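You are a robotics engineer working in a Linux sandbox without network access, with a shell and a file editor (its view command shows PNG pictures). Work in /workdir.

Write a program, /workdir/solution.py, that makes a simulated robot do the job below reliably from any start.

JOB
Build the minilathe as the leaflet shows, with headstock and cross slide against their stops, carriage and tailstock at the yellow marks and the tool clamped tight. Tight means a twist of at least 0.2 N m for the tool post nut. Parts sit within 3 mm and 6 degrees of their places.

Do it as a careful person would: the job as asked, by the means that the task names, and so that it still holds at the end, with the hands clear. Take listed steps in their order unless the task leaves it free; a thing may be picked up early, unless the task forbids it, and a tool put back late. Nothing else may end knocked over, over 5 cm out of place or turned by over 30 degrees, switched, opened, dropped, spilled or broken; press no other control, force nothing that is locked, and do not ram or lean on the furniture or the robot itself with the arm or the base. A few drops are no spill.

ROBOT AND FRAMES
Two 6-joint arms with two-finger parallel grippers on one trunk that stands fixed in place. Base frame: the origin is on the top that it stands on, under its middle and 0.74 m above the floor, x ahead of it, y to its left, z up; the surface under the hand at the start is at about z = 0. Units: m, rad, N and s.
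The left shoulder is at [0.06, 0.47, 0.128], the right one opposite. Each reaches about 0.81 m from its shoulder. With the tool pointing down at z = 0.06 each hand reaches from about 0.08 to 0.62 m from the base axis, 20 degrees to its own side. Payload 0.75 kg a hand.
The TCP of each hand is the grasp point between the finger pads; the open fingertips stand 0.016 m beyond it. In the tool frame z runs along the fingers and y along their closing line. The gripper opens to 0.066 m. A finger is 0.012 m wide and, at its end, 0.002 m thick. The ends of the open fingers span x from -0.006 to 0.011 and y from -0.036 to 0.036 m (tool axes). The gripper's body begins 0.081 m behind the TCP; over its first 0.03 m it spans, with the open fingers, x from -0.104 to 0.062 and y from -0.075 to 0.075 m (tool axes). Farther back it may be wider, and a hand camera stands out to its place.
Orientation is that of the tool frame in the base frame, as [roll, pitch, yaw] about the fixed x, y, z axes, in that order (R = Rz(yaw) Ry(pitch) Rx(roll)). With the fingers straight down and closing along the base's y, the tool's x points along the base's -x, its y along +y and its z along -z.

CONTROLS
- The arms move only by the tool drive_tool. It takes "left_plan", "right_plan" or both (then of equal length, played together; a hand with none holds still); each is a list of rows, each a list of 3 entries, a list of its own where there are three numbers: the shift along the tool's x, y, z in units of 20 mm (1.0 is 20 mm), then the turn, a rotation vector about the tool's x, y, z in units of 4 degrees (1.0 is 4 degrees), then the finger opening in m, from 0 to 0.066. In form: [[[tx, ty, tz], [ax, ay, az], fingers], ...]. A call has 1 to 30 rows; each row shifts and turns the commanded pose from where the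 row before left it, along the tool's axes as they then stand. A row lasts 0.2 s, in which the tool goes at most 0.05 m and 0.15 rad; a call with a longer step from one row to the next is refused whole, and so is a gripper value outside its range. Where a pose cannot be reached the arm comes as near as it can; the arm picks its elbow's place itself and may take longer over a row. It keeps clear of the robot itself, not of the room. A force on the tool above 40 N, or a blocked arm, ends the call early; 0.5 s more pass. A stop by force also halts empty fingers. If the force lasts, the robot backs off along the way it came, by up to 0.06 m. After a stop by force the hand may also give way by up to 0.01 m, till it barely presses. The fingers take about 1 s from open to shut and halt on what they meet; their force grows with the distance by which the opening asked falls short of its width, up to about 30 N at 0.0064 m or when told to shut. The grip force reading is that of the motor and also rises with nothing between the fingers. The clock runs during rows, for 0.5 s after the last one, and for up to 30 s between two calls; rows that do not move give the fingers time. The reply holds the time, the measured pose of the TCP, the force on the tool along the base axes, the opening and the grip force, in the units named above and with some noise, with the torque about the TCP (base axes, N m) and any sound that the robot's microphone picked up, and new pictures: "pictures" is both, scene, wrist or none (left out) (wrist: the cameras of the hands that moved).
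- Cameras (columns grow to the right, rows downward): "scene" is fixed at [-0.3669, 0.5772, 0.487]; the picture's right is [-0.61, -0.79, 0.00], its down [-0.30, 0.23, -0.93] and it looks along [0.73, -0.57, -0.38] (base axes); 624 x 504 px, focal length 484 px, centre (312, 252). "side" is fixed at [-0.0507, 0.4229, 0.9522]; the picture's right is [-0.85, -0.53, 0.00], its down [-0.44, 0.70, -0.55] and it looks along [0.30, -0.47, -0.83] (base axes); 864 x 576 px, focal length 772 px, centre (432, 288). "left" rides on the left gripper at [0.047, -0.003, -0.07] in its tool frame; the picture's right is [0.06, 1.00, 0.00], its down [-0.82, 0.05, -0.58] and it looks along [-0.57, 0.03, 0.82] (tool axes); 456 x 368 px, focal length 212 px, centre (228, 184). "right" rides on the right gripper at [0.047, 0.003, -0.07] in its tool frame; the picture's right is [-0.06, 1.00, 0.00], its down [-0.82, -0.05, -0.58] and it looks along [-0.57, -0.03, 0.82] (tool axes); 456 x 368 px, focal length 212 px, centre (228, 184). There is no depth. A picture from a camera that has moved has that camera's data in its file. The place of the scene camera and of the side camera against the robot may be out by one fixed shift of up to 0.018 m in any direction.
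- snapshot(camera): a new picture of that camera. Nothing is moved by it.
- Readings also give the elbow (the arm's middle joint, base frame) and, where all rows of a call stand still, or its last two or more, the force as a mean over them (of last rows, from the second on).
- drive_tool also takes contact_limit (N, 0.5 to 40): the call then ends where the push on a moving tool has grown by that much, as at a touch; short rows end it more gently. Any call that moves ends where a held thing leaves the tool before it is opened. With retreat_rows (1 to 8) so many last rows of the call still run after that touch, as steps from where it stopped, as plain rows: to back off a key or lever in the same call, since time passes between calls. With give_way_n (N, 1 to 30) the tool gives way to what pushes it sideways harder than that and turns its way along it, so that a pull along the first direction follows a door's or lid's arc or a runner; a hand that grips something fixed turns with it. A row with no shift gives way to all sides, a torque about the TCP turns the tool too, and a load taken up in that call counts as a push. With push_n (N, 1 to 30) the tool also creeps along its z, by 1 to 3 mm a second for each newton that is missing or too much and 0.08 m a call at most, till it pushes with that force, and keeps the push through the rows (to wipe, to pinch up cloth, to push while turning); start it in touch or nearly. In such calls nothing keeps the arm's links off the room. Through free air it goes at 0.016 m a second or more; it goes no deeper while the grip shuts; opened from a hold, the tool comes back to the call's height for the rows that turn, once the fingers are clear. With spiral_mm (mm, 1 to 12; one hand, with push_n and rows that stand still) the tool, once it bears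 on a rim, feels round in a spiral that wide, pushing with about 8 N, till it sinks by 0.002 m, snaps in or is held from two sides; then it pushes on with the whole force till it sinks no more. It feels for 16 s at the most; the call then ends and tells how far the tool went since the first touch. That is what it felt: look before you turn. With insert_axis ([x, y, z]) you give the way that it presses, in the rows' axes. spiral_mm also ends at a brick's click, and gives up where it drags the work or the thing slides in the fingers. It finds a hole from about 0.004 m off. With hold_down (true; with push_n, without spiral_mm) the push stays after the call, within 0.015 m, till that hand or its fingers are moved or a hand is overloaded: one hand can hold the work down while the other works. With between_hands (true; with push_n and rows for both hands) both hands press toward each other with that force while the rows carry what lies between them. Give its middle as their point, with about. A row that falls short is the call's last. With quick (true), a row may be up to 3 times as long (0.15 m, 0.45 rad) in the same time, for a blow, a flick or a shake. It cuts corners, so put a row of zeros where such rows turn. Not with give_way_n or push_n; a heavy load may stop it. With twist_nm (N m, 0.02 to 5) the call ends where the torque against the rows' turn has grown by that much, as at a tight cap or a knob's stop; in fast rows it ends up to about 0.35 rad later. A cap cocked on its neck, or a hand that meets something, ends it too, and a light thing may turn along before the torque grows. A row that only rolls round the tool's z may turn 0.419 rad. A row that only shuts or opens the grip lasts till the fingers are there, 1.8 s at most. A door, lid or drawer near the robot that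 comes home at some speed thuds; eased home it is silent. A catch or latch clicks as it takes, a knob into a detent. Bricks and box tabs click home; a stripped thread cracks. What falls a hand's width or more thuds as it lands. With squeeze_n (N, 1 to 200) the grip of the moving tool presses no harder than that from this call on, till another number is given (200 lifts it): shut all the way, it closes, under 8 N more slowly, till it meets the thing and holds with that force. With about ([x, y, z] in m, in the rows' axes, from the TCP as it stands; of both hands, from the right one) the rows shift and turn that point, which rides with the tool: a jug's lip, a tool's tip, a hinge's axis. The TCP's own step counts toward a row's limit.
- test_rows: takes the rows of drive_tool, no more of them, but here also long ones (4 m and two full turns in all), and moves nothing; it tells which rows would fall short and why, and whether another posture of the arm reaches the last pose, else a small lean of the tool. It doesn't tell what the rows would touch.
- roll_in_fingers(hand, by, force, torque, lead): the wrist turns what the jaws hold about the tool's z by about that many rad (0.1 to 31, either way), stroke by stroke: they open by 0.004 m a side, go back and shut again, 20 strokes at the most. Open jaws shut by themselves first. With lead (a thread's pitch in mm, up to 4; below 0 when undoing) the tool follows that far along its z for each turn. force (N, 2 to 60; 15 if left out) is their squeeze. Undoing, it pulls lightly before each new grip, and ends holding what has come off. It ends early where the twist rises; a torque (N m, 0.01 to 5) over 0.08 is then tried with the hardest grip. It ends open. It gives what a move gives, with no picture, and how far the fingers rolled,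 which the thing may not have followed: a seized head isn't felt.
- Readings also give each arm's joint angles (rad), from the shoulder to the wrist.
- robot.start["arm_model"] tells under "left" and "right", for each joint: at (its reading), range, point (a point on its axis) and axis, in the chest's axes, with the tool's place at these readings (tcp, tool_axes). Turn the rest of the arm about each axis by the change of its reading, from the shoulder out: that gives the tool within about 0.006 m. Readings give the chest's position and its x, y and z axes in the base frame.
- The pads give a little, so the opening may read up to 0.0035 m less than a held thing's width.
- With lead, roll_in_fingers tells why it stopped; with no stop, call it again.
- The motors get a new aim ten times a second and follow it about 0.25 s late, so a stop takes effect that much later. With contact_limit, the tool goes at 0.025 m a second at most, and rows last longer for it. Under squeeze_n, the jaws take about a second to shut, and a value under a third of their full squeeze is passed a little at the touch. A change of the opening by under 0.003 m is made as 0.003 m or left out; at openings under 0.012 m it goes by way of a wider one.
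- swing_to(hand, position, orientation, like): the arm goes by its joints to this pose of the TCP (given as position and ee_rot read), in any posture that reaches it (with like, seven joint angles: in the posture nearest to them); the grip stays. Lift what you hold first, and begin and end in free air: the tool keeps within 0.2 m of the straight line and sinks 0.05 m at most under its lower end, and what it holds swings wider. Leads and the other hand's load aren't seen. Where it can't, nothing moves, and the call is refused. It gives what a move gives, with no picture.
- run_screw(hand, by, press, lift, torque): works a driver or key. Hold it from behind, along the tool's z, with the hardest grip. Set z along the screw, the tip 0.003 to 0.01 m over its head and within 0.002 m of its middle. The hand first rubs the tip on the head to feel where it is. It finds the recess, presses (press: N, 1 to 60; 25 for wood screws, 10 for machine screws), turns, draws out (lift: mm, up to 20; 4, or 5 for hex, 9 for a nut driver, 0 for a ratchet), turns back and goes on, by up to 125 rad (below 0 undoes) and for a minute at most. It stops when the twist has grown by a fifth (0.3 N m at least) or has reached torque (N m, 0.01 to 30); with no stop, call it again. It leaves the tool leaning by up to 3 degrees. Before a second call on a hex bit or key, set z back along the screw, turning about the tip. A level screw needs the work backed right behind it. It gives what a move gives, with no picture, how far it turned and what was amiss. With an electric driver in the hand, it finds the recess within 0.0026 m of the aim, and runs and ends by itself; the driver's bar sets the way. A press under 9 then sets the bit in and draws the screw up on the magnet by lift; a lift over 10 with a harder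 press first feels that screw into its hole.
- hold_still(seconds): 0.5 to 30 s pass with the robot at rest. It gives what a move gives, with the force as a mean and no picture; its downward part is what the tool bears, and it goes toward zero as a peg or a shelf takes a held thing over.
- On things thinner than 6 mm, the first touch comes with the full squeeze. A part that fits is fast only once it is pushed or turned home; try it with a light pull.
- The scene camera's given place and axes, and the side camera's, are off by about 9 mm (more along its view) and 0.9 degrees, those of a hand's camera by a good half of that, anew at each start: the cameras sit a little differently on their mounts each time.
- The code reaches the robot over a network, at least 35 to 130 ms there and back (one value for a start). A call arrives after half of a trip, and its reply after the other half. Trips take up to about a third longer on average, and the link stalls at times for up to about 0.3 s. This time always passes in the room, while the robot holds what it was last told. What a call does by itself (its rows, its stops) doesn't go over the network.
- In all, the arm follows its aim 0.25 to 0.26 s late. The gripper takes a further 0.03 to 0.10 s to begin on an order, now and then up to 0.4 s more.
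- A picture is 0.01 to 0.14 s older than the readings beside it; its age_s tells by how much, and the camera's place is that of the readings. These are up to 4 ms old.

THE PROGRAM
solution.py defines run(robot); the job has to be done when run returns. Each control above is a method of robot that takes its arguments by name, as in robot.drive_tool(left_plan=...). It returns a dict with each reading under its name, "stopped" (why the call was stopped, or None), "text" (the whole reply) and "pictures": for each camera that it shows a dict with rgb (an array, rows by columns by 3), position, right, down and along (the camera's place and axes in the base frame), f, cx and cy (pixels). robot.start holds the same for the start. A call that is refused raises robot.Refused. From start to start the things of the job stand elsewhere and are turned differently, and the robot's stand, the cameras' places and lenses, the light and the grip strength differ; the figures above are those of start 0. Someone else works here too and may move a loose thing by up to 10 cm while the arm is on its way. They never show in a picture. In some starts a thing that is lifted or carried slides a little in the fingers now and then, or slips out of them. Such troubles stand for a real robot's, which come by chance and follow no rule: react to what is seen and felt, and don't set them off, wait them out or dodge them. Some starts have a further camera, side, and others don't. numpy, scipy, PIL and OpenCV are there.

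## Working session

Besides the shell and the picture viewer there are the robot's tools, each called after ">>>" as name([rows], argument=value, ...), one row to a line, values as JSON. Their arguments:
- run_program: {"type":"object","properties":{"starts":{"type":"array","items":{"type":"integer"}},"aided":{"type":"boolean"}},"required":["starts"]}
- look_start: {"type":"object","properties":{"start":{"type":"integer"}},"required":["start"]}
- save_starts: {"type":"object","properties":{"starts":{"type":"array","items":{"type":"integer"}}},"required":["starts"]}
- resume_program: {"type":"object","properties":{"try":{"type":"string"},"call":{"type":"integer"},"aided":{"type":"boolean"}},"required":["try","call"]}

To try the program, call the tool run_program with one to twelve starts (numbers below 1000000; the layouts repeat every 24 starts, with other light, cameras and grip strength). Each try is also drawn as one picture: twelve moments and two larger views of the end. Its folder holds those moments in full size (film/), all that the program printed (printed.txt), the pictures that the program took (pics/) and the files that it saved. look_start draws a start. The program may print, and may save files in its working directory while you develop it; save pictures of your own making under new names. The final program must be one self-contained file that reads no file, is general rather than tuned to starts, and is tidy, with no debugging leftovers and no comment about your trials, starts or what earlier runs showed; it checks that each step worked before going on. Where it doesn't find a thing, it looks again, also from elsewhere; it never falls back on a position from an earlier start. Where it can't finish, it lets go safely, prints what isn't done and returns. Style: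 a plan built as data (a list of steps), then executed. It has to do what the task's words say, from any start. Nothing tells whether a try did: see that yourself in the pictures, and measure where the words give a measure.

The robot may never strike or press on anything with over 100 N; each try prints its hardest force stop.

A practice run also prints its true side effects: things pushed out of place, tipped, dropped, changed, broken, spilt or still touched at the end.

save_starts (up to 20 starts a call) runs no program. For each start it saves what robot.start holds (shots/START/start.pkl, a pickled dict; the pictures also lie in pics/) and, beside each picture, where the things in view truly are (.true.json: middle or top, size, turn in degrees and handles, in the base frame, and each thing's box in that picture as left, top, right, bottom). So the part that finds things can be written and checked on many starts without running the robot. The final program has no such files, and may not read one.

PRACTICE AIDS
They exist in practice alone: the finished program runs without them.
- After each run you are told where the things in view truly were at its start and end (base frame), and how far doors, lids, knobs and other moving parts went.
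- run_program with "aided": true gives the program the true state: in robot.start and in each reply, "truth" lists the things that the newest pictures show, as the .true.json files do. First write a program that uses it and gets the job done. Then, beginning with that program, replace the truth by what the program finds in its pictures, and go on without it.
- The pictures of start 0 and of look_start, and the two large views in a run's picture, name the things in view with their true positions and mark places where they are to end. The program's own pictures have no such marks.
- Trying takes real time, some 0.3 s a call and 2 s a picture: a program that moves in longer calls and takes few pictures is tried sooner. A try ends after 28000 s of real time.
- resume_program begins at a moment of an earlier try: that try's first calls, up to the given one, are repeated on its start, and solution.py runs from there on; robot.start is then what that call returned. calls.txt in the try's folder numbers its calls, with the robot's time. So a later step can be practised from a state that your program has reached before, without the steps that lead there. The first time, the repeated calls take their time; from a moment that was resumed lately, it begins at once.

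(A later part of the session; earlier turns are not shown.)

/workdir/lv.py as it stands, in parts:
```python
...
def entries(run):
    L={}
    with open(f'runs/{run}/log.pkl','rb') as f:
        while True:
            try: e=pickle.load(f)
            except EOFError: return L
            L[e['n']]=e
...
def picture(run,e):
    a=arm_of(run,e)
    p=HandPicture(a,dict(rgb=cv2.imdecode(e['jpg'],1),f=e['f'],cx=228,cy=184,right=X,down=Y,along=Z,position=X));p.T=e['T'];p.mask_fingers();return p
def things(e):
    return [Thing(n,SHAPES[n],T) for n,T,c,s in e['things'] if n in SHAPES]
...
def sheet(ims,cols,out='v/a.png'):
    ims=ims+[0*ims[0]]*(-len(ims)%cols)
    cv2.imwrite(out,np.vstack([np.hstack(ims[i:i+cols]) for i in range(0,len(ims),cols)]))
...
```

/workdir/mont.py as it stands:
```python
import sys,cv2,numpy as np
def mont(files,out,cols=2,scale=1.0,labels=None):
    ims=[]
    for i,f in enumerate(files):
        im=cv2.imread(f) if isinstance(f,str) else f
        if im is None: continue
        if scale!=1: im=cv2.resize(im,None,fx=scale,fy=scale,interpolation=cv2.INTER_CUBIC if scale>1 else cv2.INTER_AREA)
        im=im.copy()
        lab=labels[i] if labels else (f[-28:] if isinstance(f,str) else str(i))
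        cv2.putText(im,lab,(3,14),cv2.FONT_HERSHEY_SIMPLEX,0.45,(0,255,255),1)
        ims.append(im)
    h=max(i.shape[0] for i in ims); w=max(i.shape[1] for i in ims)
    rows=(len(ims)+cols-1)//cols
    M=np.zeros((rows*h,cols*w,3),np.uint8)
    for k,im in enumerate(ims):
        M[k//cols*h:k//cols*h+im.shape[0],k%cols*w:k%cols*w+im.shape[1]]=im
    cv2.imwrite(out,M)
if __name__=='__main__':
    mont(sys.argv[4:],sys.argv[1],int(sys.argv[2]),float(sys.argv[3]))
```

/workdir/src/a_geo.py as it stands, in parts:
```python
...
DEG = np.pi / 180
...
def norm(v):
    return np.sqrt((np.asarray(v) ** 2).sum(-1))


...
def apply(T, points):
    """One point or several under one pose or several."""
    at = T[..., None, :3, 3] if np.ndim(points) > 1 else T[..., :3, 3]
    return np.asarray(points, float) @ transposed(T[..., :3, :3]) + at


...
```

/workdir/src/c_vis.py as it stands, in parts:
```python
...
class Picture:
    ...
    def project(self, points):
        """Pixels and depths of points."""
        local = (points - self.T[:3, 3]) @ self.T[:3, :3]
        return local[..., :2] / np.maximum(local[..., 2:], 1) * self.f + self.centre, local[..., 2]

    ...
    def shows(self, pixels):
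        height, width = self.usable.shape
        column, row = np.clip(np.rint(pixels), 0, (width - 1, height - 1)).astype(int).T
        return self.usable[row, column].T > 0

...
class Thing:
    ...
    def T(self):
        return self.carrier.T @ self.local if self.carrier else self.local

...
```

```bash
cd /workdir && cat src/f_find.py
```

```text
from src.e_calib import *  # dev


# ---------------------------------------------------------------- finding shapes by their colours

LOOK_LOW, LOOK_STEP, LOOK_LEVELS = np.array([-3.2, -4, -4.4]), 0.16, (29, 56, 52)
OUTSIDE = len(MATERIALS)
PATTERNED = MATERIAL["unknown"], MATERIAL["paper"], MATERIAL["label"]
RANDOM = np.random.default_rng(0)


def look_table():
    """Log likelihood of each kind of pixel under each material, and lastly under the best of the parts' materials."""
    looks = np.moveaxis(np.indices(LOOK_LEVELS), 0, -1).reshape(-1, 3) * LOOK_STEP + LOOK_LOW
    rows = [np.add.outer(np.log([1 - busy, busy]),
                         -np.log(spread).sum() - 3 * np.log1p((((looks - mean) / spread) ** 2).sum(1) / 3)).ravel()
            for _, mean, spread, busy in MATERIALS.values()]
    return np.maximum(np.array(rows + [np.max(rows[MATERIAL["metal"]:], 0)], np.float32), -4)


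LOOKS = look_table()


def pixel_kinds(picture):
    """For each pixel, its column in LOOKS."""
    light = np.log(cv2.GaussianBlur(picture.rgb / picture.arm.white, (0, 0), 0.65) + 0.04)
    red, green, blue = cv2.split(light)
    grey = (red + green + blue) / 3
    looks = (grey, np.arcsinh(10 * (red - green)), np.arcsinh(10 * (blue - green)))
    levels = [np.rint((look - low) / LOOK_STEP).astype(np.int32) for look, low in zip(looks, LOOK_LOW)]
    soft = cv2.GaussianBlur(light, (0, 0), 0.5)
    slope = np.sqrt((cv2.Sobel(soft, -1, 1, 0) ** 2 + cv2.Sobel(soft, -1, 0, 1) ** 2).mean(2)) / 8
    smooth = slope < 0.016 + 0.004 * np.exp(-grey)
    _, areas, stats, _ = cv2.connectedComponentsWithStats(smooth.astype(np.uint8), connectivity=4)
    large = (stats[:, 4] > (55 * picture.f / picture.T[2, 3]) ** 2)[areas] & smooth
    busy = cv2.dilate(large.astype(np.uint8), np.ones((3, 3))) == 0
    return np.ravel_multi_index([busy, *levels], (2, *LOOK_LEVELS), mode="clip").astype(np.int32)


def even_points(count):
    """Points in the unit square of which any first few are evenly spread."""
    return (0.5 + np.outer(np.arange(count), (0.7548776662, 0.5698402910))) % 1


def sphere_points(count):
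    height, angle = 1 - (2 * np.arange(count) + 1) / count, np.arange(count) * 2.399963
    return np.c_[np.sqrt(1 - height ** 2)[:, None] * np.c_[np.cos(angle), np.sin(angle)], height]


VIEWS = sphere_points(120)


@cache
def templates(shape, count=256):
    """For each of VIEWS: points spread over what is seen of a shape and round it, their materials, and their area."""
    rim, distance = np.clip(0.3 * shape.radius, 5, 16), 300 + 3 * shape.radius
    points, materials, areas = [], [], []
    for view in VIEWS:
        axes = np.linalg.svd(view[None])[2][1:]
        flat = (shape.corners - shape.centre) @ axes.T
        low, size = 1.1 * flat.min(0) - rim, 1.1 * np.ptp(flat, axis=0) + 2 * rim
        places = low + size * even_points(2 * count)
        eye, rays = shape.centre + distance * view, unit(places @ axes - distance * view)
        reach, _, material = shape.cast(eye, rays)
        hit = np.isfinite(reach)
        if not hit.any():
            reach[0], hit[0] = distance, True
        apart, nearest = cKDTree(places[hit]).query(places)
        used = np.flatnonzero(hit | ((apart > 0.4 * rim) & (apart < 1.2 * rim)))
        chosen = np.resize(used, count)
        points.append(eye + rays[chosen] * reach[hit][nearest[chosen], None])
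        materials.append(np.where(hit, material, OUTSIDE)[chosen])
        areas.append(size.prod() * len(used) / len(places))
    return np.array(points, np.float32), np.array(materials), np.array(areas)


@dataclass(eq=False)
class Find:
    thing: Thing
    evidence: float
    support: float

    def __lt__(self, other):
        return self.evidence < other.evidence


class Search:
    """Looks in pictures for what the known things leave unexplained."""

    def __init__(self, pictures, known):
        self.pictures, self.known = pictures, []
        self.kinds = np.array([pixel_kinds(p) for p in pictures])
        self.explained = LOOKS[[MATERIAL["table"], MATERIAL["unknown"]]].max(0)[self.kinds]
        self.depth = np.array([p.usable * np.float32(1e4) for p in pictures])
        self.cameras = np.array([p.T for p in pictures])
        self.lenses = np.array([np.r_[np.c_[p.f * np.eye(2), p.centre + 0.5], [Z]] @ inv(p.T)[:3] for p in pictures])
        for thing in known:
            self.explain(thing)

    def explain(self, thing):
        self.known.append(thing)
        for n, picture in enumerate(self.pictures):
            pixels, depth = picture.project(apply(thing.T, thing.shape.corners))
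            limit = self.kinds.shape[:0:-1]
            (left, top), (right, bottom) = np.clip([pixels.min(0) - 7, pixels.max(0) + 8], 0, limit).astype(int) // 2 * 2
            if right == left or bottom == top or depth.max() < 0:
                continue
            window = np.s_[n, top:bottom, left:right]
            grid = np.dstack(np.meshgrid(np.arange(left, right, 2), np.arange(top, bottom, 2))) + 0.5
            rays, T = picture.rays(grid.reshape(-1, 2)), inv(thing.T)
            reach, _, material = thing.shape.cast(apply(T, picture.T[:3, 3]), rays @ T[:3, :3].T)
            depth, material = (a.reshape(grid.shape[:2]).repeat(2, 0).repeat(2, 1) for a in (reach * (rays @ picture.T[:3, 2]), material))
            front = depth < self.depth[window]
            shaded = cv2.dilate(front.astype(np.uint8), np.ones((15, 15))) > 0
            table = LOOKS[MATERIAL["table"]][self.kinds[window][shaded] % np.prod(LOOK_LEVELS)]
            self.explained[window][shaded] = np.maximum(self.explained[window][shaded], table - 0.5)
            self.depth[window][front], self.explained[window][front] = depth[front], -3
            for m in np.unique(material[front]):
                near = cv2.dilate((front & (material == m)).astype(np.uint8), np.ones((5, 5))) > 0
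                likelihood = 9 if m in PATTERNED else LOOKS[m][self.kinds[window][near]] + 1
                self.explained[window][near] = np.maximum(self.explained[window][near], likelihood)

    def gains(self, view, image, materials):
        """By how much materials at points, given as homogeneous pixels, would explain a picture better; and if it shows them."""
        height, width = self.kinds.shape[1:]
        depth = np.maximum(image[..., 2], 1)
        at = (np.clip(image[..., 1] / depth, 0, height - 1).astype(np.int32) * width
              + np.clip(image[..., 0] / depth, 0, width - 1).astype(np.int32))
        shown = (depth < self.depth[view].take(at) + 8) & (depth > 20)
        gain = LOOKS.take(materials * LOOKS.shape[1] + self.kinds[view].take(at)) - self.explained[view].take(at)
        return np.clip(gain, -2.5, 2.5) * shown, shown

    def views_of(self, spot, count):
        """The numbers of the pictures that show a spot best."""
        around = np.c_[spot + 25 * VIEWS[::10], np.ones(12)]
        worth = [self.gains(n, around @ lens.T, 0)[1].mean() ** 2 / max(lens[2] @ np.r_[spot, 1], 1) for n, lens in enumerate(self.lenses)]
        return [n for n in np.argsort(worth)[::-1][:count] if worth[n] > 0]

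    def score(self, shape, poses, views, count=64):
        """How much better a shape at each of the poses would explain the pictures, in pixels."""
        points, materials, areas = templates(shape)
        total, centres = np.zeros(len(poses)), apply(poses, shape.centre)
        for view in views:
            toward = ((self.cameras[view, :3, 3] - centres)[:, None] @ poses[:, :3, :3])[:, 0]
            side = (toward @ VIEWS.T).argmax(1)
            lens = (self.lenses[view] @ poses).astype(np.float32)
            material = materials[side, :count]
            gain = self.gains(view, points[side, :count] @ transposed(lens[..., :3]) + lens[:, None, :, 3], material)[0]
            gain = np.where(material == OUTSIDE, -0.6 * np.maximum(gain, 0), gain)
            total += gain.mean(1) * areas[side] * (self.pictures[view].f / norm(toward)) ** 2
        return total

    def climb(self, shape, poses, views, spread, kept=8, rounds=12, brood=20):
        """Improves the best few different poses by trial and error. Returns them, best first, and their scores."""
        def rate(trials, count):
            lowest = (trials[:, 2, :3] @ shape.corners[::3].T).min(1) + trials[:, 2, 3]
            score = self.score(shape, trials, views, count)
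            return score - np.abs(score) * (np.maximum(-2 - lowest, 0) + np.maximum(lowest - 26, 0)) / 20

        poses = distinct(shape, poses[np.argsort(-rate(poses, 32))[:40 * kept]], kept) @ pose(shape.centre)
        weights = np.log(brood / 4 + 0.5) - np.log(np.arange(1, brood // 4 + 1))
        for size in np.geomspace(1, 0.15, rounds):
            steps = RANDOM.normal(size=(len(poses), brood // 2, 6)) * spread * size
            steps = np.concatenate([steps, -steps], 1)
            scores = rate(nudge(poses[:, None], steps).reshape(-1, 4, 4) @ pose(-shape.centre), 64).reshape(-1, brood)
            best = np.take_along_axis(steps, np.argsort(-scores)[:, :len(weights), None], 1)
            poses = nudge(poses, weights @ best / weights.sum())
        poses = poses @ pose(-shape.centre)
        scores = rate(poses, 256)
        return poses[np.argsort(-scores)], np.sort(scores)[::-1]

    def spots(self, low, high, count):
        """The places between two corners where the pictures agree that something unexplained lies."""
        grid = np.stack(np.meshgrid(np.arange(low[0], high[0], 5), np.arange(low[1], high[1], 5), (7, 19, 33), [1]), -1)[..., 0, :]
        total, seen = np.sum([self.gains(n, (grid @ lens.T).astype(np.float32), OUTSIDE) for n, lens in enumerate(self.lenses)], 0)
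        heat = cv2.GaussianBlur((total - 2.5) / (seen + 1), (0, 0), 1.2)
        top = heat.max(2)
        rows, columns = np.nonzero((top == cv2.dilate(top, np.ones((9, 9)))) & (top > -1.6))
        best = np.argsort(-top[rows, columns])[:count]
        rows, columns = rows[best], columns[best]
        return grid[rows, columns, heat[rows, columns].argmax(1), :3].astype(float)

    def polish(self, name, T, views, widths=(2, 1.2, 0.8), spread=six(5, 10)):
        """A thing fitted to its edges from a rough pose, with the evidence for it."""
        shape = SHAPES[name]
        thing = Thing(name, shape, T)
        near = [t for t in self.known if t.shape.distance(apply(inv(t.T), [thing.middle])) < shape.radius + 60]
        found = fit(thing, [self.pictures[n] for n in views], near, widths, np.diag(spread))
        length, borne = np.sum([(e.trust.sum(), e.trust.sum() * e.support()) for e in found] + [(5, 0)], 0)
        evidence = self.score(shape, thing.T[None], views, 256)[0] / 10 + 3 * (borne - 0.45 * length)
        doubt = 0.04 * np.clip(np.abs(clearance(near, apply(thing.T, shape.corners)).min()) - 2, 0, 10) + 0.03 * (thing.T[2, 2] < 0.8)
        return Find(thing, evidence - abs(evidence) * doubt, borne / length)


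def distinct(shape, poses, count, apart=0.35):
    """The first few poses that differ from one another."""
    probes = apply(poses, shape.centre + shape.radius * np.array([Z, -Z] if shape.round else [X, Y, Z, -X, -Y, -Z]))
    chosen, free = [], np.ones(len(poses), bool)
    while free.any() and len(chosen) < count:
        chosen.append(free.argmax())
        free &= norm(probes - probes[chosen[-1]]).mean(1) > apart * shape.radius
    return poses[chosen]


def level_poses(xs, ys, yaws):
    return np.array([shift(x, y) for x, y in product(xs, ys)])[:, None] @ turn(Z, yaws)


def find_room(search):
    """Places the room by where the table's colour gives way to the walls', ahead and to the right."""
    def wall(points):
        points = np.insert(points, [2, 2], (0, 1), -1)
        gains = sum(search.gains(n, points @ lens.T, MATERIAL["wall"])[0] for n, lens in enumerate(search.lenses))
        return np.cumsum(gains.sum(1)).argmin()

    out, along = np.arange(500, 850, 2.0), np.linspace(200, 560, 60)
    grid = np.stack(np.meshgrid(out, along, indexing="ij"), -1)
    return Thing("room", ROOM, shift(out[wall(grid * (1, -1))], -out[wall(grid[..., ::-1] * (1, -1))]))


def find_fixture(search, name, xs, ys, yaw):
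    """Finds something large that stands level, within ranges of place and turn."""
    shape, views = SHAPES[name], range(len(search.pictures))
    poses = level_poses(np.arange(*xs, 20), np.arange(*ys, 20), np.arange(-yaw, yaw + 1, min(yaw, 12))).reshape(-1, 4, 4)
    best = search.climb(shape, poses, views, six((10, 10, 0), (0, 0, min(yaw / 3, 5))), kept=3)[0][0]
    trials = [best @ twin for twin in (shift(), turn(Z, 180) if yaw == 180 else shift(0, 25), shift(0, -25))]
    return max(search.polish(name, T, views, (8, 5, 3, 1.5), six((20, 20, 0.01), (0.01, 0.01, 3))) for T in trials)


SIDE_UP = [turn(X, degrees) for degrees in (0, 90, 180, 270)] + [turn(Y, 90), turn(Y, -90)]
BOX_TURNS = np.array([turn(Z, degrees) @ up for up in SIDE_UP for degrees in (0, 90, 180, 270)])


def resting_poses(shape, spot, ground, count=600):
    """Poses in which a part might lie at a spot: upright, on any other side, or propped up."""
    sides = BOX_TURNS[RANDOM.integers(24, size=count) % RANDOM.choice((4, 24), count)]
    lean = RANDOM.normal(size=(count, 3)) * RANDOM.choice((0, 16 * DEG), (count, 1))
    poses = pose(R=rot(lean)) @ turn(Z, RANDOM.uniform(0, 90, count)) @ sides @ pose(-shape.centre)
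    lowest = apply(poses, shape.corners[::3])[..., 2].min(1)
    aside = RANDOM.normal(size=(count, 2)) * shape.radius / 2.5 * RANDOM.random((count, 1))
    return moved(poses, np.c_[spot[:2] + aside, ground + RANDOM.uniform(-1, 8, count) - lowest])


def improve(search, name, body, views, rounds=4):
    """The likeliest pose of a part whose body fills about the same room as at a given pose, whichever way round."""
    shape, best = SHAPES[name], Find(None, -np.inf, 0)
    for attempt in range(rounds):
        twins = body @ BOX_TURNS @ pose(-shape.body)
        trials = list(distinct(shape, twins[np.argsort(-search.score(shape, twins, views, 128))], 8))
        if attempt:
            shaken = stepped(body, RANDOM.normal(size=(10, 6)) * six(5, 0 if shape.round else 18)) @ pose(-shape.body)
            trials = trials[:4] + list(shaken)
        finds = sorted(search.polish(name, T, views[:4], (4, 2, 1.2)) for T in trials)
        before, best = best, max(best, *(search.polish(name, find.thing.T, views) for find in finds[-3:]))
        body = best.thing.T @ pose(shape.body)
        if best.support > CLEAR_SUPPORT or (attempt and best.evidence < 1.03 * before.evidence):
            break
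    return best


def identify(search, spot, names):
    """The parts that might lie at a spot, each in its likeliest pose."""
    views = search.views_of(spot, 8)
    ground = min(200 - cast(search.known, np.r_[spot[:2], 200], -Z[None])[0][0], 12)
    poses = {name: resting_poses(SHAPES[name], spot, ground) for name in names}
    scores = {name: search.score(SHAPES[name], poses[name][:300], views[:5], 32).max() for name in names}
    best = Find(None, -np.inf, 0)
    for attempt in range(3):
        for name in sorted(names, key=scores.get, reverse=True)[:3]:
            shape = SHAPES[name]
            trials = resting_poses(shape, spot, ground, 1500) if attempt else poses[name]
            if scores[name] >= min(0.5 * max(scores.values()), *sorted(scores.values())[-1:]):
                climbed = search.climb(shape, trials, views, six(2 + shape.radius / 8, 12))[0]
                best = max(best, *(search.polish(name, T, views, (3, 1.6, 0.9)) for T in distinct(shape, climbed, 2)))
        if best.support > CLEAR_SUPPORT or best.evidence < LEAST_EVIDENCE:
            break
    finds = rivals(search, best.thing, names, views) if best.evidence > 0 else []
    DEBUG.append((spot, {f.thing.name: round(f.evidence) for f in [best] + finds}))  # dev
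    return [find for find in finds if find.evidence > LEAST_EVIDENCE]


def rivals(search, thing, names, views):
    """The best pose of a roughly placed thing, and of each named part that looks like it."""
    finds = [improve(search, thing.name, thing.T @ pose(thing.shape.body), views)]
    for name in sorted(set(names) & set(LOOK_ALIKE) - {thing.name}) if thing.name in LOOK_ALIKE else ():
        best = max(finds).thing
        finds.append(improve(search, name, best.T @ pose(best.shape.body), views, 1 if max(finds).support > CLEAR_SUPPORT else 3))
    return finds


def share_out(places, names):
    """Given the finds at each of several places, gives each named part the place that makes most sense in all."""
    table = [[max((f for f in finds if f.thing.name == name), default=Find(None, 0, 0)) for finds in places] for name in names]
    rows, columns = linear_sum_assignment([[find.evidence for find in row] for row in table], maximize=True)
    return [table[row][column] for row, column in zip(rows, columns) if table[row][column].thing]


def find_parts(search, names, spots):
    """Goes through the spots till each named part has been seen clearly. Returns the finds at each place."""
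    places, wanted = [], set(names)
    for spot in spots:
        if wanted and clearance([max(finds).thing for finds in places], spot[None], False) > 14:
            finds = identify(search, spot, sorted(wanted | (set(names) & set(LOOK_ALIKE) if wanted & set(LOOK_ALIKE) else set())))
            if finds:
                places.append(finds)
                search.explain(max(finds).thing)
                seen = [find.thing.name for find in share_out(places, names) if find.support > FAIR_SUPPORT]
                wanted = {name for name in names if seen.count(name) < names.count(name)}
    return places


LEAST_EVIDENCE, FAIR_SUPPORT, CLEAR_SUPPORT = 60, 0.55, 0.72
LOOK_ALIKE = ("headstock", "tailstock", "motor")
DEBUG = []  # dev
```

```bash
cd /workdir && ls runs | tail -12 && cat runs/016_start2/printed.txt | cut -c1-220 | sed -n 1,140p
```

```text
014_start4
014_start5
014_start6
014_start7
014_start8
015_start7
015_start9
016_start0
016_start2
017_start3
018_start3
019_start3
   129 c34 p28 missing ['headstock', 'motor', 'carriage', 'slide', 'post', 'ring', 'nut', 'tailstock', 'stop']
   129 c34 p28 rough [[('slide', 4176, 0.89)], [('post', 1376, 0.92)], [('carriage', 3476, 0.8)], [('headstock', 3854, 0.89), ('motor', 1743, 0.78), ('tailstock', 2860, 0.7)], [('nut', 558, 0.94)], [('motor', 3312, 0.93)
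   175 c38 p31 close slide [273.16 124.01  38.03] 3 [('slide', 6334, 0.9)]
   196 c42 p34 close motor [412.32 166.37  32.08] 3 [('motor', 5671, 0.91), ('headstock', -46, 0.49), ('tailstock', 361, 0.48)]
   213 c45 p36 close tailstock [ 330.85 -596.87   34.04] 2 [('tailstock', 3187, 0.88), ('headstock', 1923, 0.53), ('motor', 1031, 0.48)]
   242 c49 p39 close stop [ 191.46 -544.65   21.28] 3 [('stop', 2813, 0.88)]
   257 c52 p42 close headstock [ 421.05 -475.13   50.69] 3 [('headstock', 5394, 0.87), ('motor', 1945, 0.58), ('tailstock', 3585, 0.61)]
   275 c55 p45 close nut [ 583.62 -400.84    6.79] 3 [('nut', 1323, 0.85)]
   291 c58 p48 close carriage [ 231.45 -343.79   22.6 ] 3 [('carriage', 5361, 0.82)]
   310 c62 p51 close post [ 164.46 -202.41    6.44] 3 [('post', 2794, 0.95)]
   332 c66 p54 close ring [ 241.67 -137.27    3.84] 3 [('ring', 734, 0.85)]
   332 c66 p54 STEP headstock
   332 c66 p54  plan headstock right cost 1.8 stop 0 w 45 tilt 15 15
   345 c68 p55   standoff right [0.09 0.58 0.9  0.68 0.36 0.22] 0.91
   352 c73 p59   gripped [-0.18  0.13 -0.01 -0.03 -0.26  0.13] 0.88 width 45.6 45.4
   354 c75 p61   lifted [-1.92 -0.46 -1.15  0.15  0.8  -0.12] 0.89 trim [-0.05  0.47  0.13  0.    0.22 -0.1 ]
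   354 c75 p61  plan headstock right cost 1.3 stop 0 w 46 tilt 15 15
   358 c76 p62   brought [ 0.87  0.44  1.24  0.35 -0.28  0.09] 0.88 slip [-0.01 -0.18 -0.14  0.19 -0.01  0.08]
   361 c78 p64     line 5.3 [-0.52 -0.   -0.92] 0.1 0.89 0.92
   362 c79 p65     line 3.4 [-0.07 -0.   -0.09] 0.1 0.89 0.93
   363 c80 p66     line 1.6 [-0.16 -0.   -0.2 ] 0.1 0.89 0.95
   364 c81 p67     push 3.5 -> 258.1 [0.06 0.   0.56] 0.1 0 onto [0.02 0.08 0.  ] 0.89 0.95
   366 c82 p68     push 5.4 -> 252.9 [-0.18 -0.    0.65] 0.2 0 onto [-0.01  0.1   0.  ] 0.88 0.95
   367 c83 p69     push 10.6 -> 242.4 [ 0.46 -0.    0.78] 0.2 0 onto [0.03 0.06 0.  ] 0.88 0.94
   368 c84 p70     push 21.1 -> 221.0 [ 0.54 -0.    0.75] 0.2 0 onto [ 0.16 -0.02 -0.  ] 0.89 0.92
   370 c85 p71     push 40.0 -> 181.9 [0.29 0.   0.43] 0.4 0 onto [ 0.05 -0.02 -0.  ] 0.89 0.93
   372 c86 p72     push 40.0 -> 142.2 [0.49 0.   0.51] 0.3 0 onto [ 0.07 -0.09 -0.  ] 0.89 0.95
   374 c87 p73     push 40.0 -> 102.3 [0.49 0.   0.35] 0.5 0 onto [ 0.04 -0.09 -0.  ] 0.89 0.95
   376 c88 p74     push 40.0 -> 63.5 [0.5  0.   0.66] 0.3 0 onto [-0.01  0.01  0.  ] 0.89 0.94
   378 c89 p75     push 40.0 -> 25.2 [0.53 0.   0.54] 0.5 0 onto [-0.01  0.23  0.  ] 0.88 0.89
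   380 c90 p76     push 26.0 -> 1.1 [0.49 0.   0.54] 0.6 0 onto [0.01 0.13 0.  ] 0.89 0.94
   381 c91 p77     push 1.9 -> 0.7 [0.52 0.   0.49] 0.5 1 onto [-0.05  0.08  0.  ] 0.89 0.92
   386 c95 p79   released 1.1 [ 0.16  0.   -0.32] 0.8 0.92
   386 c95 p79 STEP gear
   386 c95 p79  plan gear left cost 3.5 shaft 0 w 42 tilt 20 21
   396 c97 p80   standoff left [-0.   -1.92 -2.29  1.46  0.65 -0.58] 0.79
   403 c102 p84   gripped [-0.12 -0.11 -0.36 -0.13 -0.03 -0.04] 0.68 width 42.0 42
   406 c104 p86   lifted [-0.22 -0.46  0.87 -0.71 -0.05 -0.69] 0.71 trim [ 0.   -0.26  0.14 -0.18 -0.21  0.37]
   406 c104 p86  plan gear left cost 2.7 shaft 0 w 42 tilt 22 21
   410 c105 p87   brought [1.25 1.41 1.19 0.35 0.11 0.05] 0.75 slip [-0.01 -0.18  0.04  0.37 -0.09 -0.17]
   413 c107 p89     line 4.8 [0.67 0.   1.15] 0.1 0.7 0.9
   415 c108 p90     line 3.1 [ 0.06  0.   -0.46] 0.1 0.7 0.89
   416 c109 p91     line 2.3 [ 0.49  0.01 -0.42] 0.1 0.7 0.89
   417 c110 p92     line 1.9 [ 0.13  0.   -0.11] 0.1 0.71 0.91
   418 c111 p93     push 3.5 -> 15.6 [0.65 0.   0.33] 0.3 0 onto [ 0.14 -1.52  0.17] 0.72 0.88
   420 c112 p94     push 3.5 -> 14.9 [ 0.38 -0.    0.56] 0.5 1 onto [-0.01 -3.63  0.33] 0.71 0.88
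   422 c113 p95     push 2.0 -> 10.9 [-0.52 -0.03  1.82] 1.0 0 onto [-0.41 -4.37  0.32] 0.71 0.85
   423 c114 p96     push 7.7 -> 2.5 [-0.41 -0.01  0.86] 0.3 0 onto [-0.27 -4.1   0.28] 0.67 0.91
   425 c115 p97     push 3.3 -> -0.6 [-0.37 -0.    1.26] 0.3 0 onto [-0.29 -5.59  0.4 ] 0.66 0.72
   426 c116 p98     push 0.2 -> -0.6 [-0.31  0.    1.13] 0.4 1 onto [-0.29 -5.98  0.49] 0.72 0.74
   431 c120 p100   released -0.5 [0.02 0.   0.51] 0.2 0.79
   431 c120 p100 STEP headstock
   431 c120 p100  plan headstock right cost 2.5 stop 0 w 45 tilt 30 30
   441 c122 p101   standoff right [-1.15  1.99 -0.04 -0.44 -0.53  0.18] 0.92
   449 c128 p106   gripped [-0.43  0.28  0.66 -0.24 -0.2   0.03] 0.86 width 45.6 45.4
   449 c128 p106  plan headstock right cost 1.4 stop 0 w 46 tilt 30 30
   450 c129 p107     push 9.5 -> 1.6 [ 0.65  0.   -0.02] 1.3 0 onto [ 0.07 -0.08 -0.  ] 0.91 0.93
   451 c130 p108     push 2.4 -> 0.8 [0.68 0.   0.31] 0.6 0 onto [ 0.04 -0.21 -0.  ] 0.89 0.93
   453 c131 p109     push 1.6 -> 0.6 [0.74 0.   0.4 ] 0.5 1 onto [-0.08 -0.3  -0.  ] 0.89 0.93
   458 c135 p111   released 0.4 [ 0.28 -0.    0.35] 0.4 0.92
   458 c135 p111 STEP chuck
   458 c135 p111  plan chuck left cost 5.9 shaft 0 w 47 tilt 16 30
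   469 c137 p112   standoff left [ 0.82  0.26  1.36 -0.42 -0.1  -0.03] 0.83
   476 c142 p116   gripped [-0.08  0.4  -0.04 -0.02 -0.02  0.15] 0.84 width 47.7 47
   479 c144 p118   lifted [-0.31  0.55 -2.27 -0.13  0.38  0.57] 0.81 trim [ 0.    0.31  0.08 -0.11  0.11 -0.26]
   479 c144 p118  plan chuck left cost 4.4 shaft 0 w 48 tilt 16 30
   485 c145 p119   brought [-0.17  0.2   2.53 -0.04  0.52 -0.22] 0.84 slip [ 0.03 -0.03  0.01  0.11 -0.28 -0.08]
   488 c147 p121     line 4.8 [0.36 0.   2.08] 0.2 0.88 0.92
   489 c148 p122     line 4.2 [0.64 0.   1.5 ] 0.4 0.87 0.92
   490 c149 p123     line 1.6 [-1.09 -0.   -8.06] 0.5 0.88 0.89
   491 c150 p124     line 2.1 [ 0.21  0.   -0.9 ] 0.2 0.91 0.92
   493 c151 p125     line 0.1 [-0.36 -0.   -0.46] 0.4 0.92 0.91
   494 c152 p126     push 3.5 -> 14.3 [-0.52 -0.   -0.21] 0.5 1 onto [-0.1   0.04 -0.03] 0.89 0.93
   496 c153 p127     push 2.0 -> 10.2 [0.14 0.   0.03] 0.2 0 onto [ 0.04 -0.12 -0.07] 0.56 0.94
   498 c154 p128     push 8.1 -> 3.0 [-0.02 -0.   -0.1 ] 0.7 0 onto [ 0.05 -0.15 -0.06] 0.8 0.83
   499 c155 p129     push 3.8 -> 0.7 [-0.08 -0.   -0.14] 0.3 0 onto [0.2  0.03 0.02] 0.93 0.79
   500 c156 p130     push 1.5 -> 0.6 [-0.16 -0.   -0.1 ] 0.2 1 onto [ 0.22 -0.06  0.16] 0.93 0.81
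   506 c160 p132   released 0.4 [-0.34  0.   -0.1 ] 0.5 0.98
   506 c160 p132 STEP motor
   506 c160 p132  plan motor left cost 2.9 drop 0 w 44 tilt 30 31
   511 c161 p133   standoff left [-0.56  0.29  3.32 -0.44  0.27 -0.25] 0.95
   520 c168 p139   gripped [-0.34 -0.46  1.95  0.16  0.07  0.24] 0.93 width 43.8 43.6
   523 c170 p141   lifted [-1.35 -0.34 -2.16 -0.07  0.47  0.06] 0.92 trim [-0.03  0.41  0.21 -0.2  -0.04 -0.13]
   523 c170 p141  plan motor left cost 1.7 drop 0 w 44 tilt 30 31
   536 c172 p142   brought [ 0.58  1.55  3.7   0.18 -0.63 -0.67] 0.92 slip [ 0.01  0.25  0.   -0.39  0.   -0.03]
   539 c174 p144     line 7.0 [ 0.68  0.11 -0.  ] 0.1 0.93 -1
   540 c175 p145     line 3.6 [ 0.2   0.69 -0.01] 0.1 0.93 -1
   541 c176 p146     line 1.8 [ 0.11  0.12 -0.  ] 0.2 0.94 -1
   542 c177 p147     push 3.5 -> 7.7 [ 0.72  0.08 -0.  ] 0.3 0 onto [ 0.12  0.02 -0.01] 0.93 -1
   544 c178 p148     push 5.3 -> 2.2 [-0.12  0.02  0.  ] 0.5 0 onto [ 0.23  0.03 -0.02] 0.93 -1
   545 c179 p149     push 3.0 -> 0.6 [-0.27 -0.21  0.  ] 0.4 0 onto [ 0.41 -0.62 -0.01] 0.92 -1
   546 c180 p150     push 1.4 -> 0.7 [-0.36 -0.2   0.  ] 0.3 1 onto [ 0.4 -0.6 -0. ] 0.92 -1
   551 c184 p152   released -0.5 [-0.03 -0.5   0.  ] 0.5 0.95
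   551 c184 p152 STEP guard
   551 c184 p152  plan guard left cost 2.1 drop 0 w 54 tilt 15 15
   555 c185 p153   standoff left [-0.48  0.64  2.43 -0.36  0.01 -0.05] 0.98
   561 c190 p157   gripped [-0.34 -0.09 -0.47  0.1  -0.23 -0.06] 0.86 width 53.9 54.4
   564 c192 p159   lifted [-0.94 -1.11 -1.65 -0.13  0.32 -0.24] 0.91 trim [-0.02  0.27  0.15 -0.12 -0.2   0.13]
   564 c192 p159  plan guard left cost 1.5 drop 0 w 54 tilt 15 15
   568 c193 p160   brought [ 7.   11.98  1.39  2.26 -0.07  0.44] 0.91 slip [-0.01  2.94  1.22 -1.7   0.1  -0.08]
   571 c195 p162     line 7.0 [4.22 2.26 0.  ] 0.5 0.85 0.63
   572 c196 p164   followed bed 0.42 0.54 [-15.72   6.72   0.     0.    -0.     2.45]
   572 c196 p164     line 4.4 [ 20.58 -10.1   -0.  ] 2.3 0.75 0.54
   575 c197 p165     line -1.0 [-5.69 -3.43 -0.  ] 0.5 0.88 -1
   576 c198 p166     line 1.1 [-5.7  -3.54 -0.  ] 0.4 0.9 -1
   578 c199 p168   followed bed 0.43 0.59 [-8.61 -0.95  0.   -0.    0.   -3.85]
   578 c199 p168     line 1.5 [-2.58 -0.71 -0.  ] 3.8 0.84 0.59
   580 c200 p170   followed bed 0.36 0 [-1.89  3.89  0.    0.   -0.    0.35]
   580 c200 p170     push 3.5 -> 11.3 [ 3.21 -3.92 -0.  ] 0.1 1 onto [-1.88  4.23  0.  ] 0.89 -1
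guard: the bed isn't where it was
   585 c201 p171 STEP guard
   585 c201 p171  plan guard left cost 1.4 drop 0 w 54 tilt 17 17
   587 c202 p173   followed bed 0.22 0 [ 2.76  1.09  0.   -0.    0.   -0.27]
   587 c202 p173     push 6.9 -> 3.4 [-2.16 -2.01 -0.  ] 0.3 0 onto [2.81 1.44 0.  ] 0.89 -1
   590 c203 p175   followed bed 0.25 0 [-2.55  1.3   0.    0.   -0.    0.2 ]
   590 c203 p175     push 4.2 -> 1.2 [ 4.53 -2.45 -0.  ] 0.4 0 onto [-0.15  3.25  0.  ] 0.89 -1
   592 c204 p177   followed bed 0.33 0.69 [-0.88  2.31  0.    0.   -0.    0.22]
   592 c204 p177     push 2.0 -> 1.2 [ 3.67 -3.33 -0.  ] 0.3 1 onto [-1.59  5.84  0.  ] 0.94 0.69
   596 c205 p179   followed bed 0.37 0 [-1.36  2.5   0.   -0.    0.   -0.26]
   596 c205 p179     push 2.0 -> 0.7 [ 2.27 -2.86 -0.  ] 0.2 0 onto [-2.99  8.83  0.  ] 0.95 -1
   599 c206 p181   followed bed 0.27 0.32 [ 0.79  2.03  0.    0.   -0.    0.  ]
   599 c206 p181     push 1.5 -> 0.6 [-0.01 -3.57 -0.  ] 0.4 1 onto [-2.04 11.43  0.  ] 0.96 0.32
guard: the guard isn't where it was
   606 c210 p183 STEP carriage
   622 c213 p186   again guard -406 0.23 [ -8.65  88.95  63.65 104.25  26.06 -15.16]
   630 c214 p187 rough [[('guard', 3630, 0.55)]]
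   649 c217 p190 close guard [307.12 106.81  45.09] 3 [('guard', 9768, 0.84)]
   649 c217 p190  plan carriage right cost 4.5 mark 0 w 44 tilt 28 15
   664 c219 p191   standoff right [ 0.88 -0.86 -1.97 -0.36 -0.04 -0.36] 0.8
   670 c224 p195   gripped [ 0.41 -0.12 -0.14  0.    0.03 -0.13] 0.82 width 43.6 43.7
   673 c226 p197   lifted [-0.64 -0.18 -0.38 -0.06 -0.34 -0.14] 0.84 trim [ 0.    0.01  0.09  0.   -0.11  0.25]
   673 c226 p197  plan carriage right cost 2.2 mark 0 w 44 tilt 28 15
   683 c228 p198   brought [ 0.04 -1.1  -0.9   0.02  0.57 -0.54] 0.94 slip [-0.04  0.05  0.19 -0.35 -0.15  0.04]
carriage: the bed isn't where it was
   683 c228 p198 STEP guard
   683 c228 p198  plan guard left cost 4.1 drop 0 w 54 tilt 59 0
   700 c231 p199   standoff left [ 0.49 -1.26  0.86 -0.26  0.51 -0.02] 0.86
   708 c236 p203   gripped [-0.52  0.45  0.02 -0.1   0.12  0.05] 0.85 width 53.9 54.4
   711 c238 p205   lifted [-0.63 -0.32 -0.54  0.12 -0.09 -0.21] 0.8 trim [-0.1   0.02 -0.02  0.21 -0.17  0.05]
   711 c238 p205  plan guard left cost 1.8 drop 0 w 54 tilt 59 1
```

View /workdir/start0/pics/000_side.png

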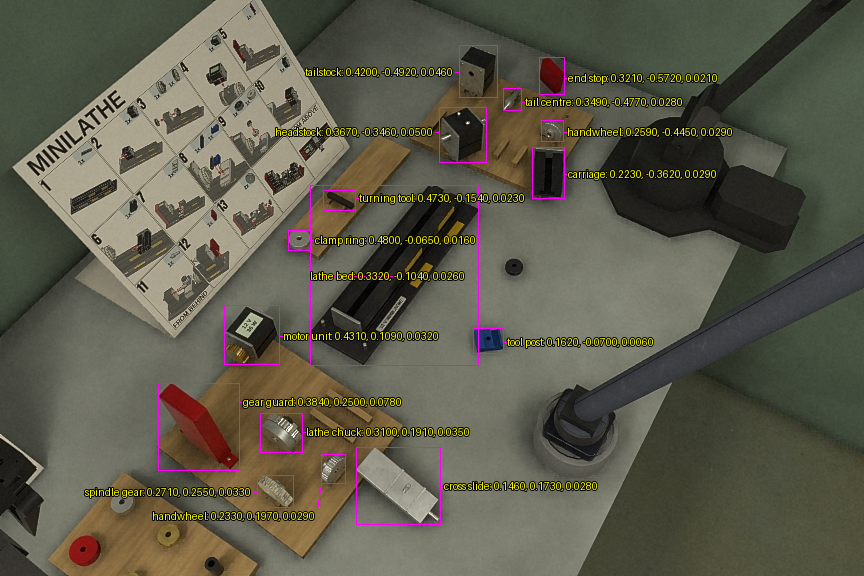

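```bash
cd /workdir && export OMP_NUM_THREADS=1 && python3 lv.py 016_start2 80r 80 84r 84 92r 92 -S 3 -z 2 -c 2 -y 220
```

```text
(no output)
```

View /workdir/v/a.png

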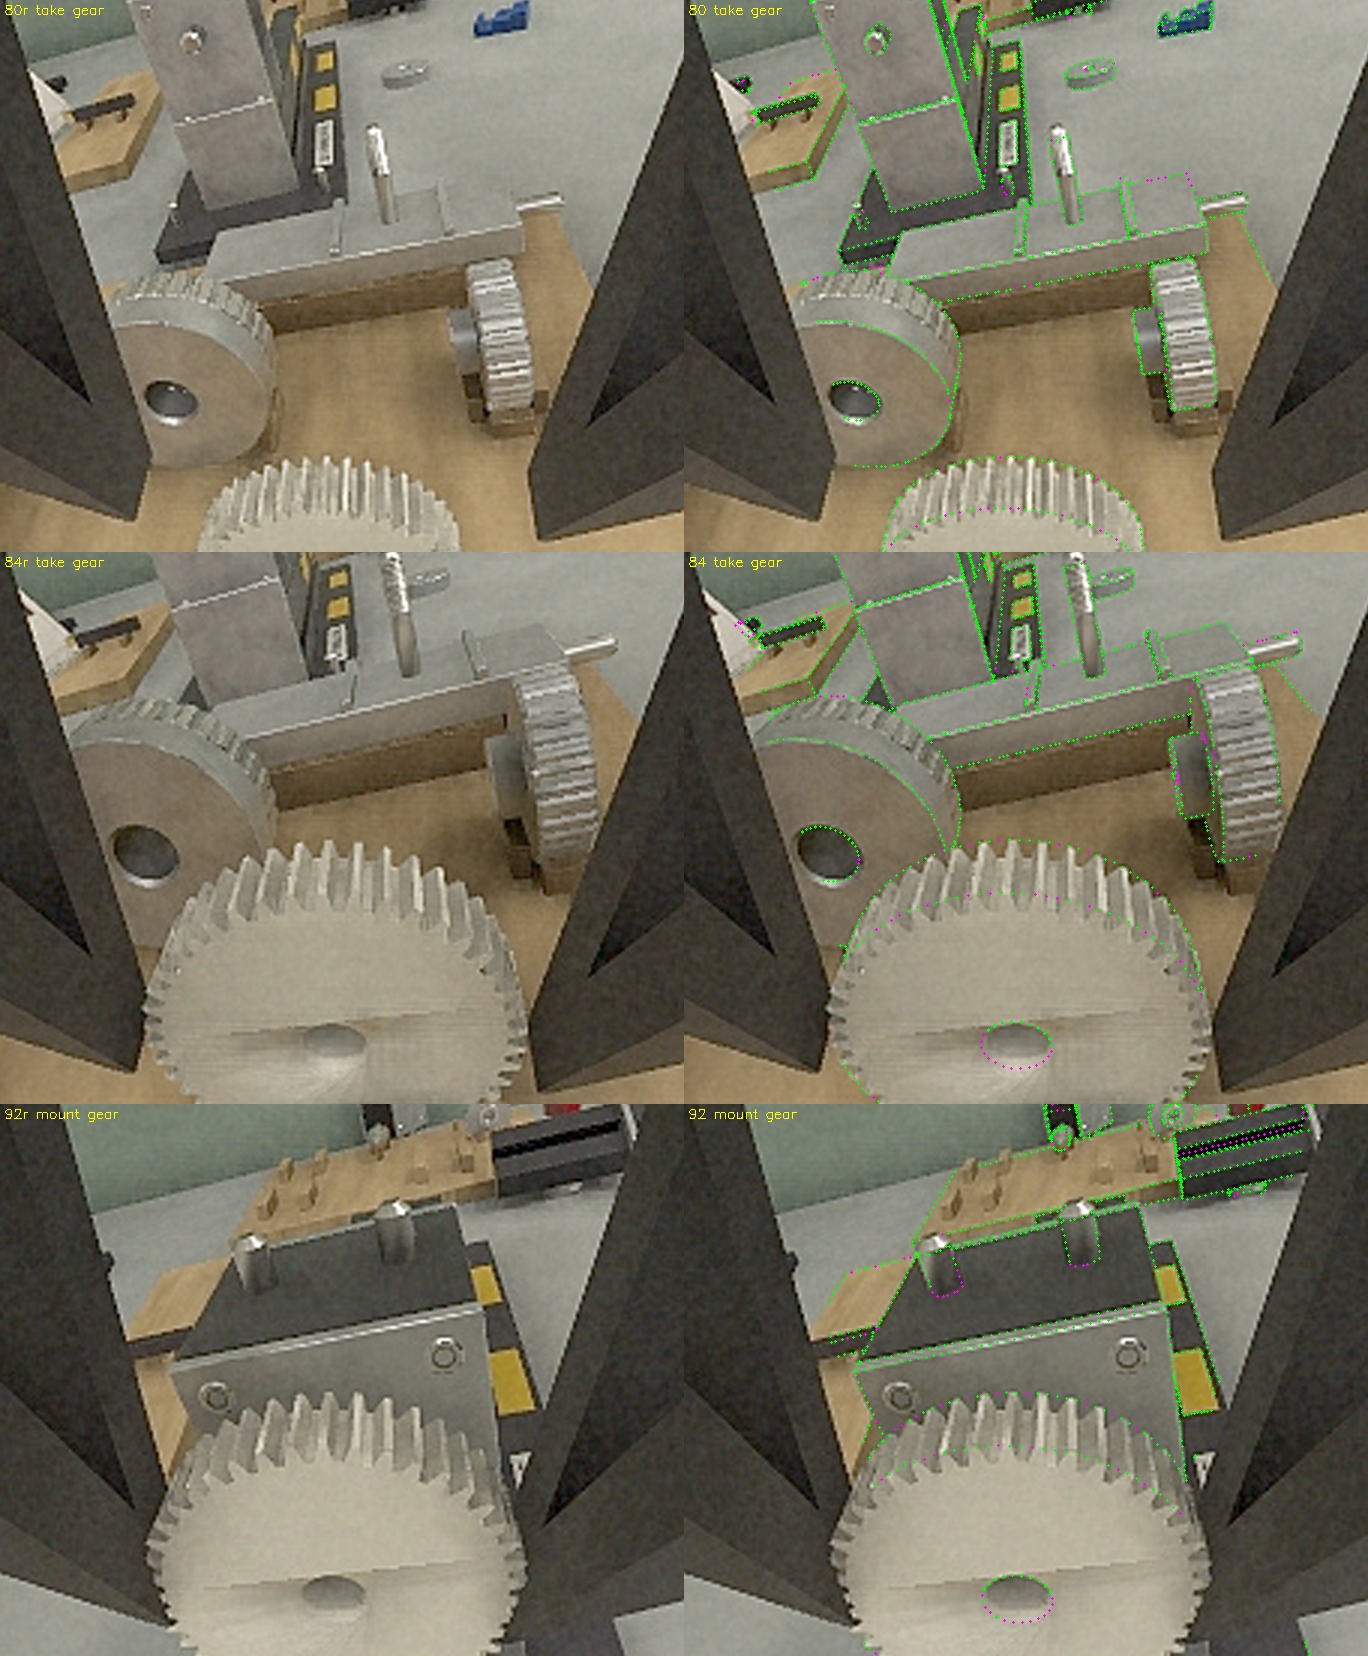

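```bash
cd /workdir && export OMP_NUM_THREADS=1 && cat > t40.py <<'E'
from lv import *
ims=[]
for run,ns in (('016_start2',(82,84,86,92,99)),('016_start0',())):
    L=entries(run)
    for n in ns:
        e=L[n-1];p=picture(run,e);g=[t for t in things(e) if t.name=='gear'][0]
        u=np.arange(-27,27,0.12);G=np.stack(np.meshgrid(u,u),-1)
        up=g.T[2,:2]/norm(g.T[2,:2]);R=np.array([[up[1],-up[0]],[-up[0],-up[1]]])
        P=np.concatenate([G@R,np.full(G.shape[:2]+(1,),14.6)],-1)
        px=p.project(apply(g.T,P.reshape(-1,3)))[0].reshape(G.shape).astype(np.float32)
        im=cv2.remap(p.rgb,px,None,cv2.INTER_CUBIC)[...,::-1].copy()
        for r in (4,20,22.3): cv2.circle(im,(225,225),int(r/0.12),(0,255,0),1)
        ims.append(im)
        a=np.arange(0,360,0.5)*DEG
        ring=np.c_[21.2*np.cos(a),21.2*np.sin(a),np.full(len(a),14.6)]
        px=p.project(apply(g.T,ring))[0];ok=p.shows(px)
        v=cv2.remap(p.rgb,px[None].astype(np.float32),None,cv2.INTER_LINEAR)[0].mean(1);v=(v-cv2.GaussianBlur(v,(0,0),20).ravel())*ok
        F=np.abs(np.fft.rfft(v));print(n,np.argsort(-F[20:80])[:4]+20,np.sort(F[20:80])[::-1][:4].round())
sheet(ims,3)
E
python3 t40.py
```

```text
82 [44 43 45 47] [3675. 2855. 2232. 1604.]
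84 [44 45 47 41] [3740. 1995. 1786. 1645.]
86 [44 45 46 42] [5462. 3127. 3010. 2410.]
92 [44 42 43 45] [9968. 6055. 5716. 4494.]
99 [44 43 45 41] [12457.  3789.  3049.  1945.]
```

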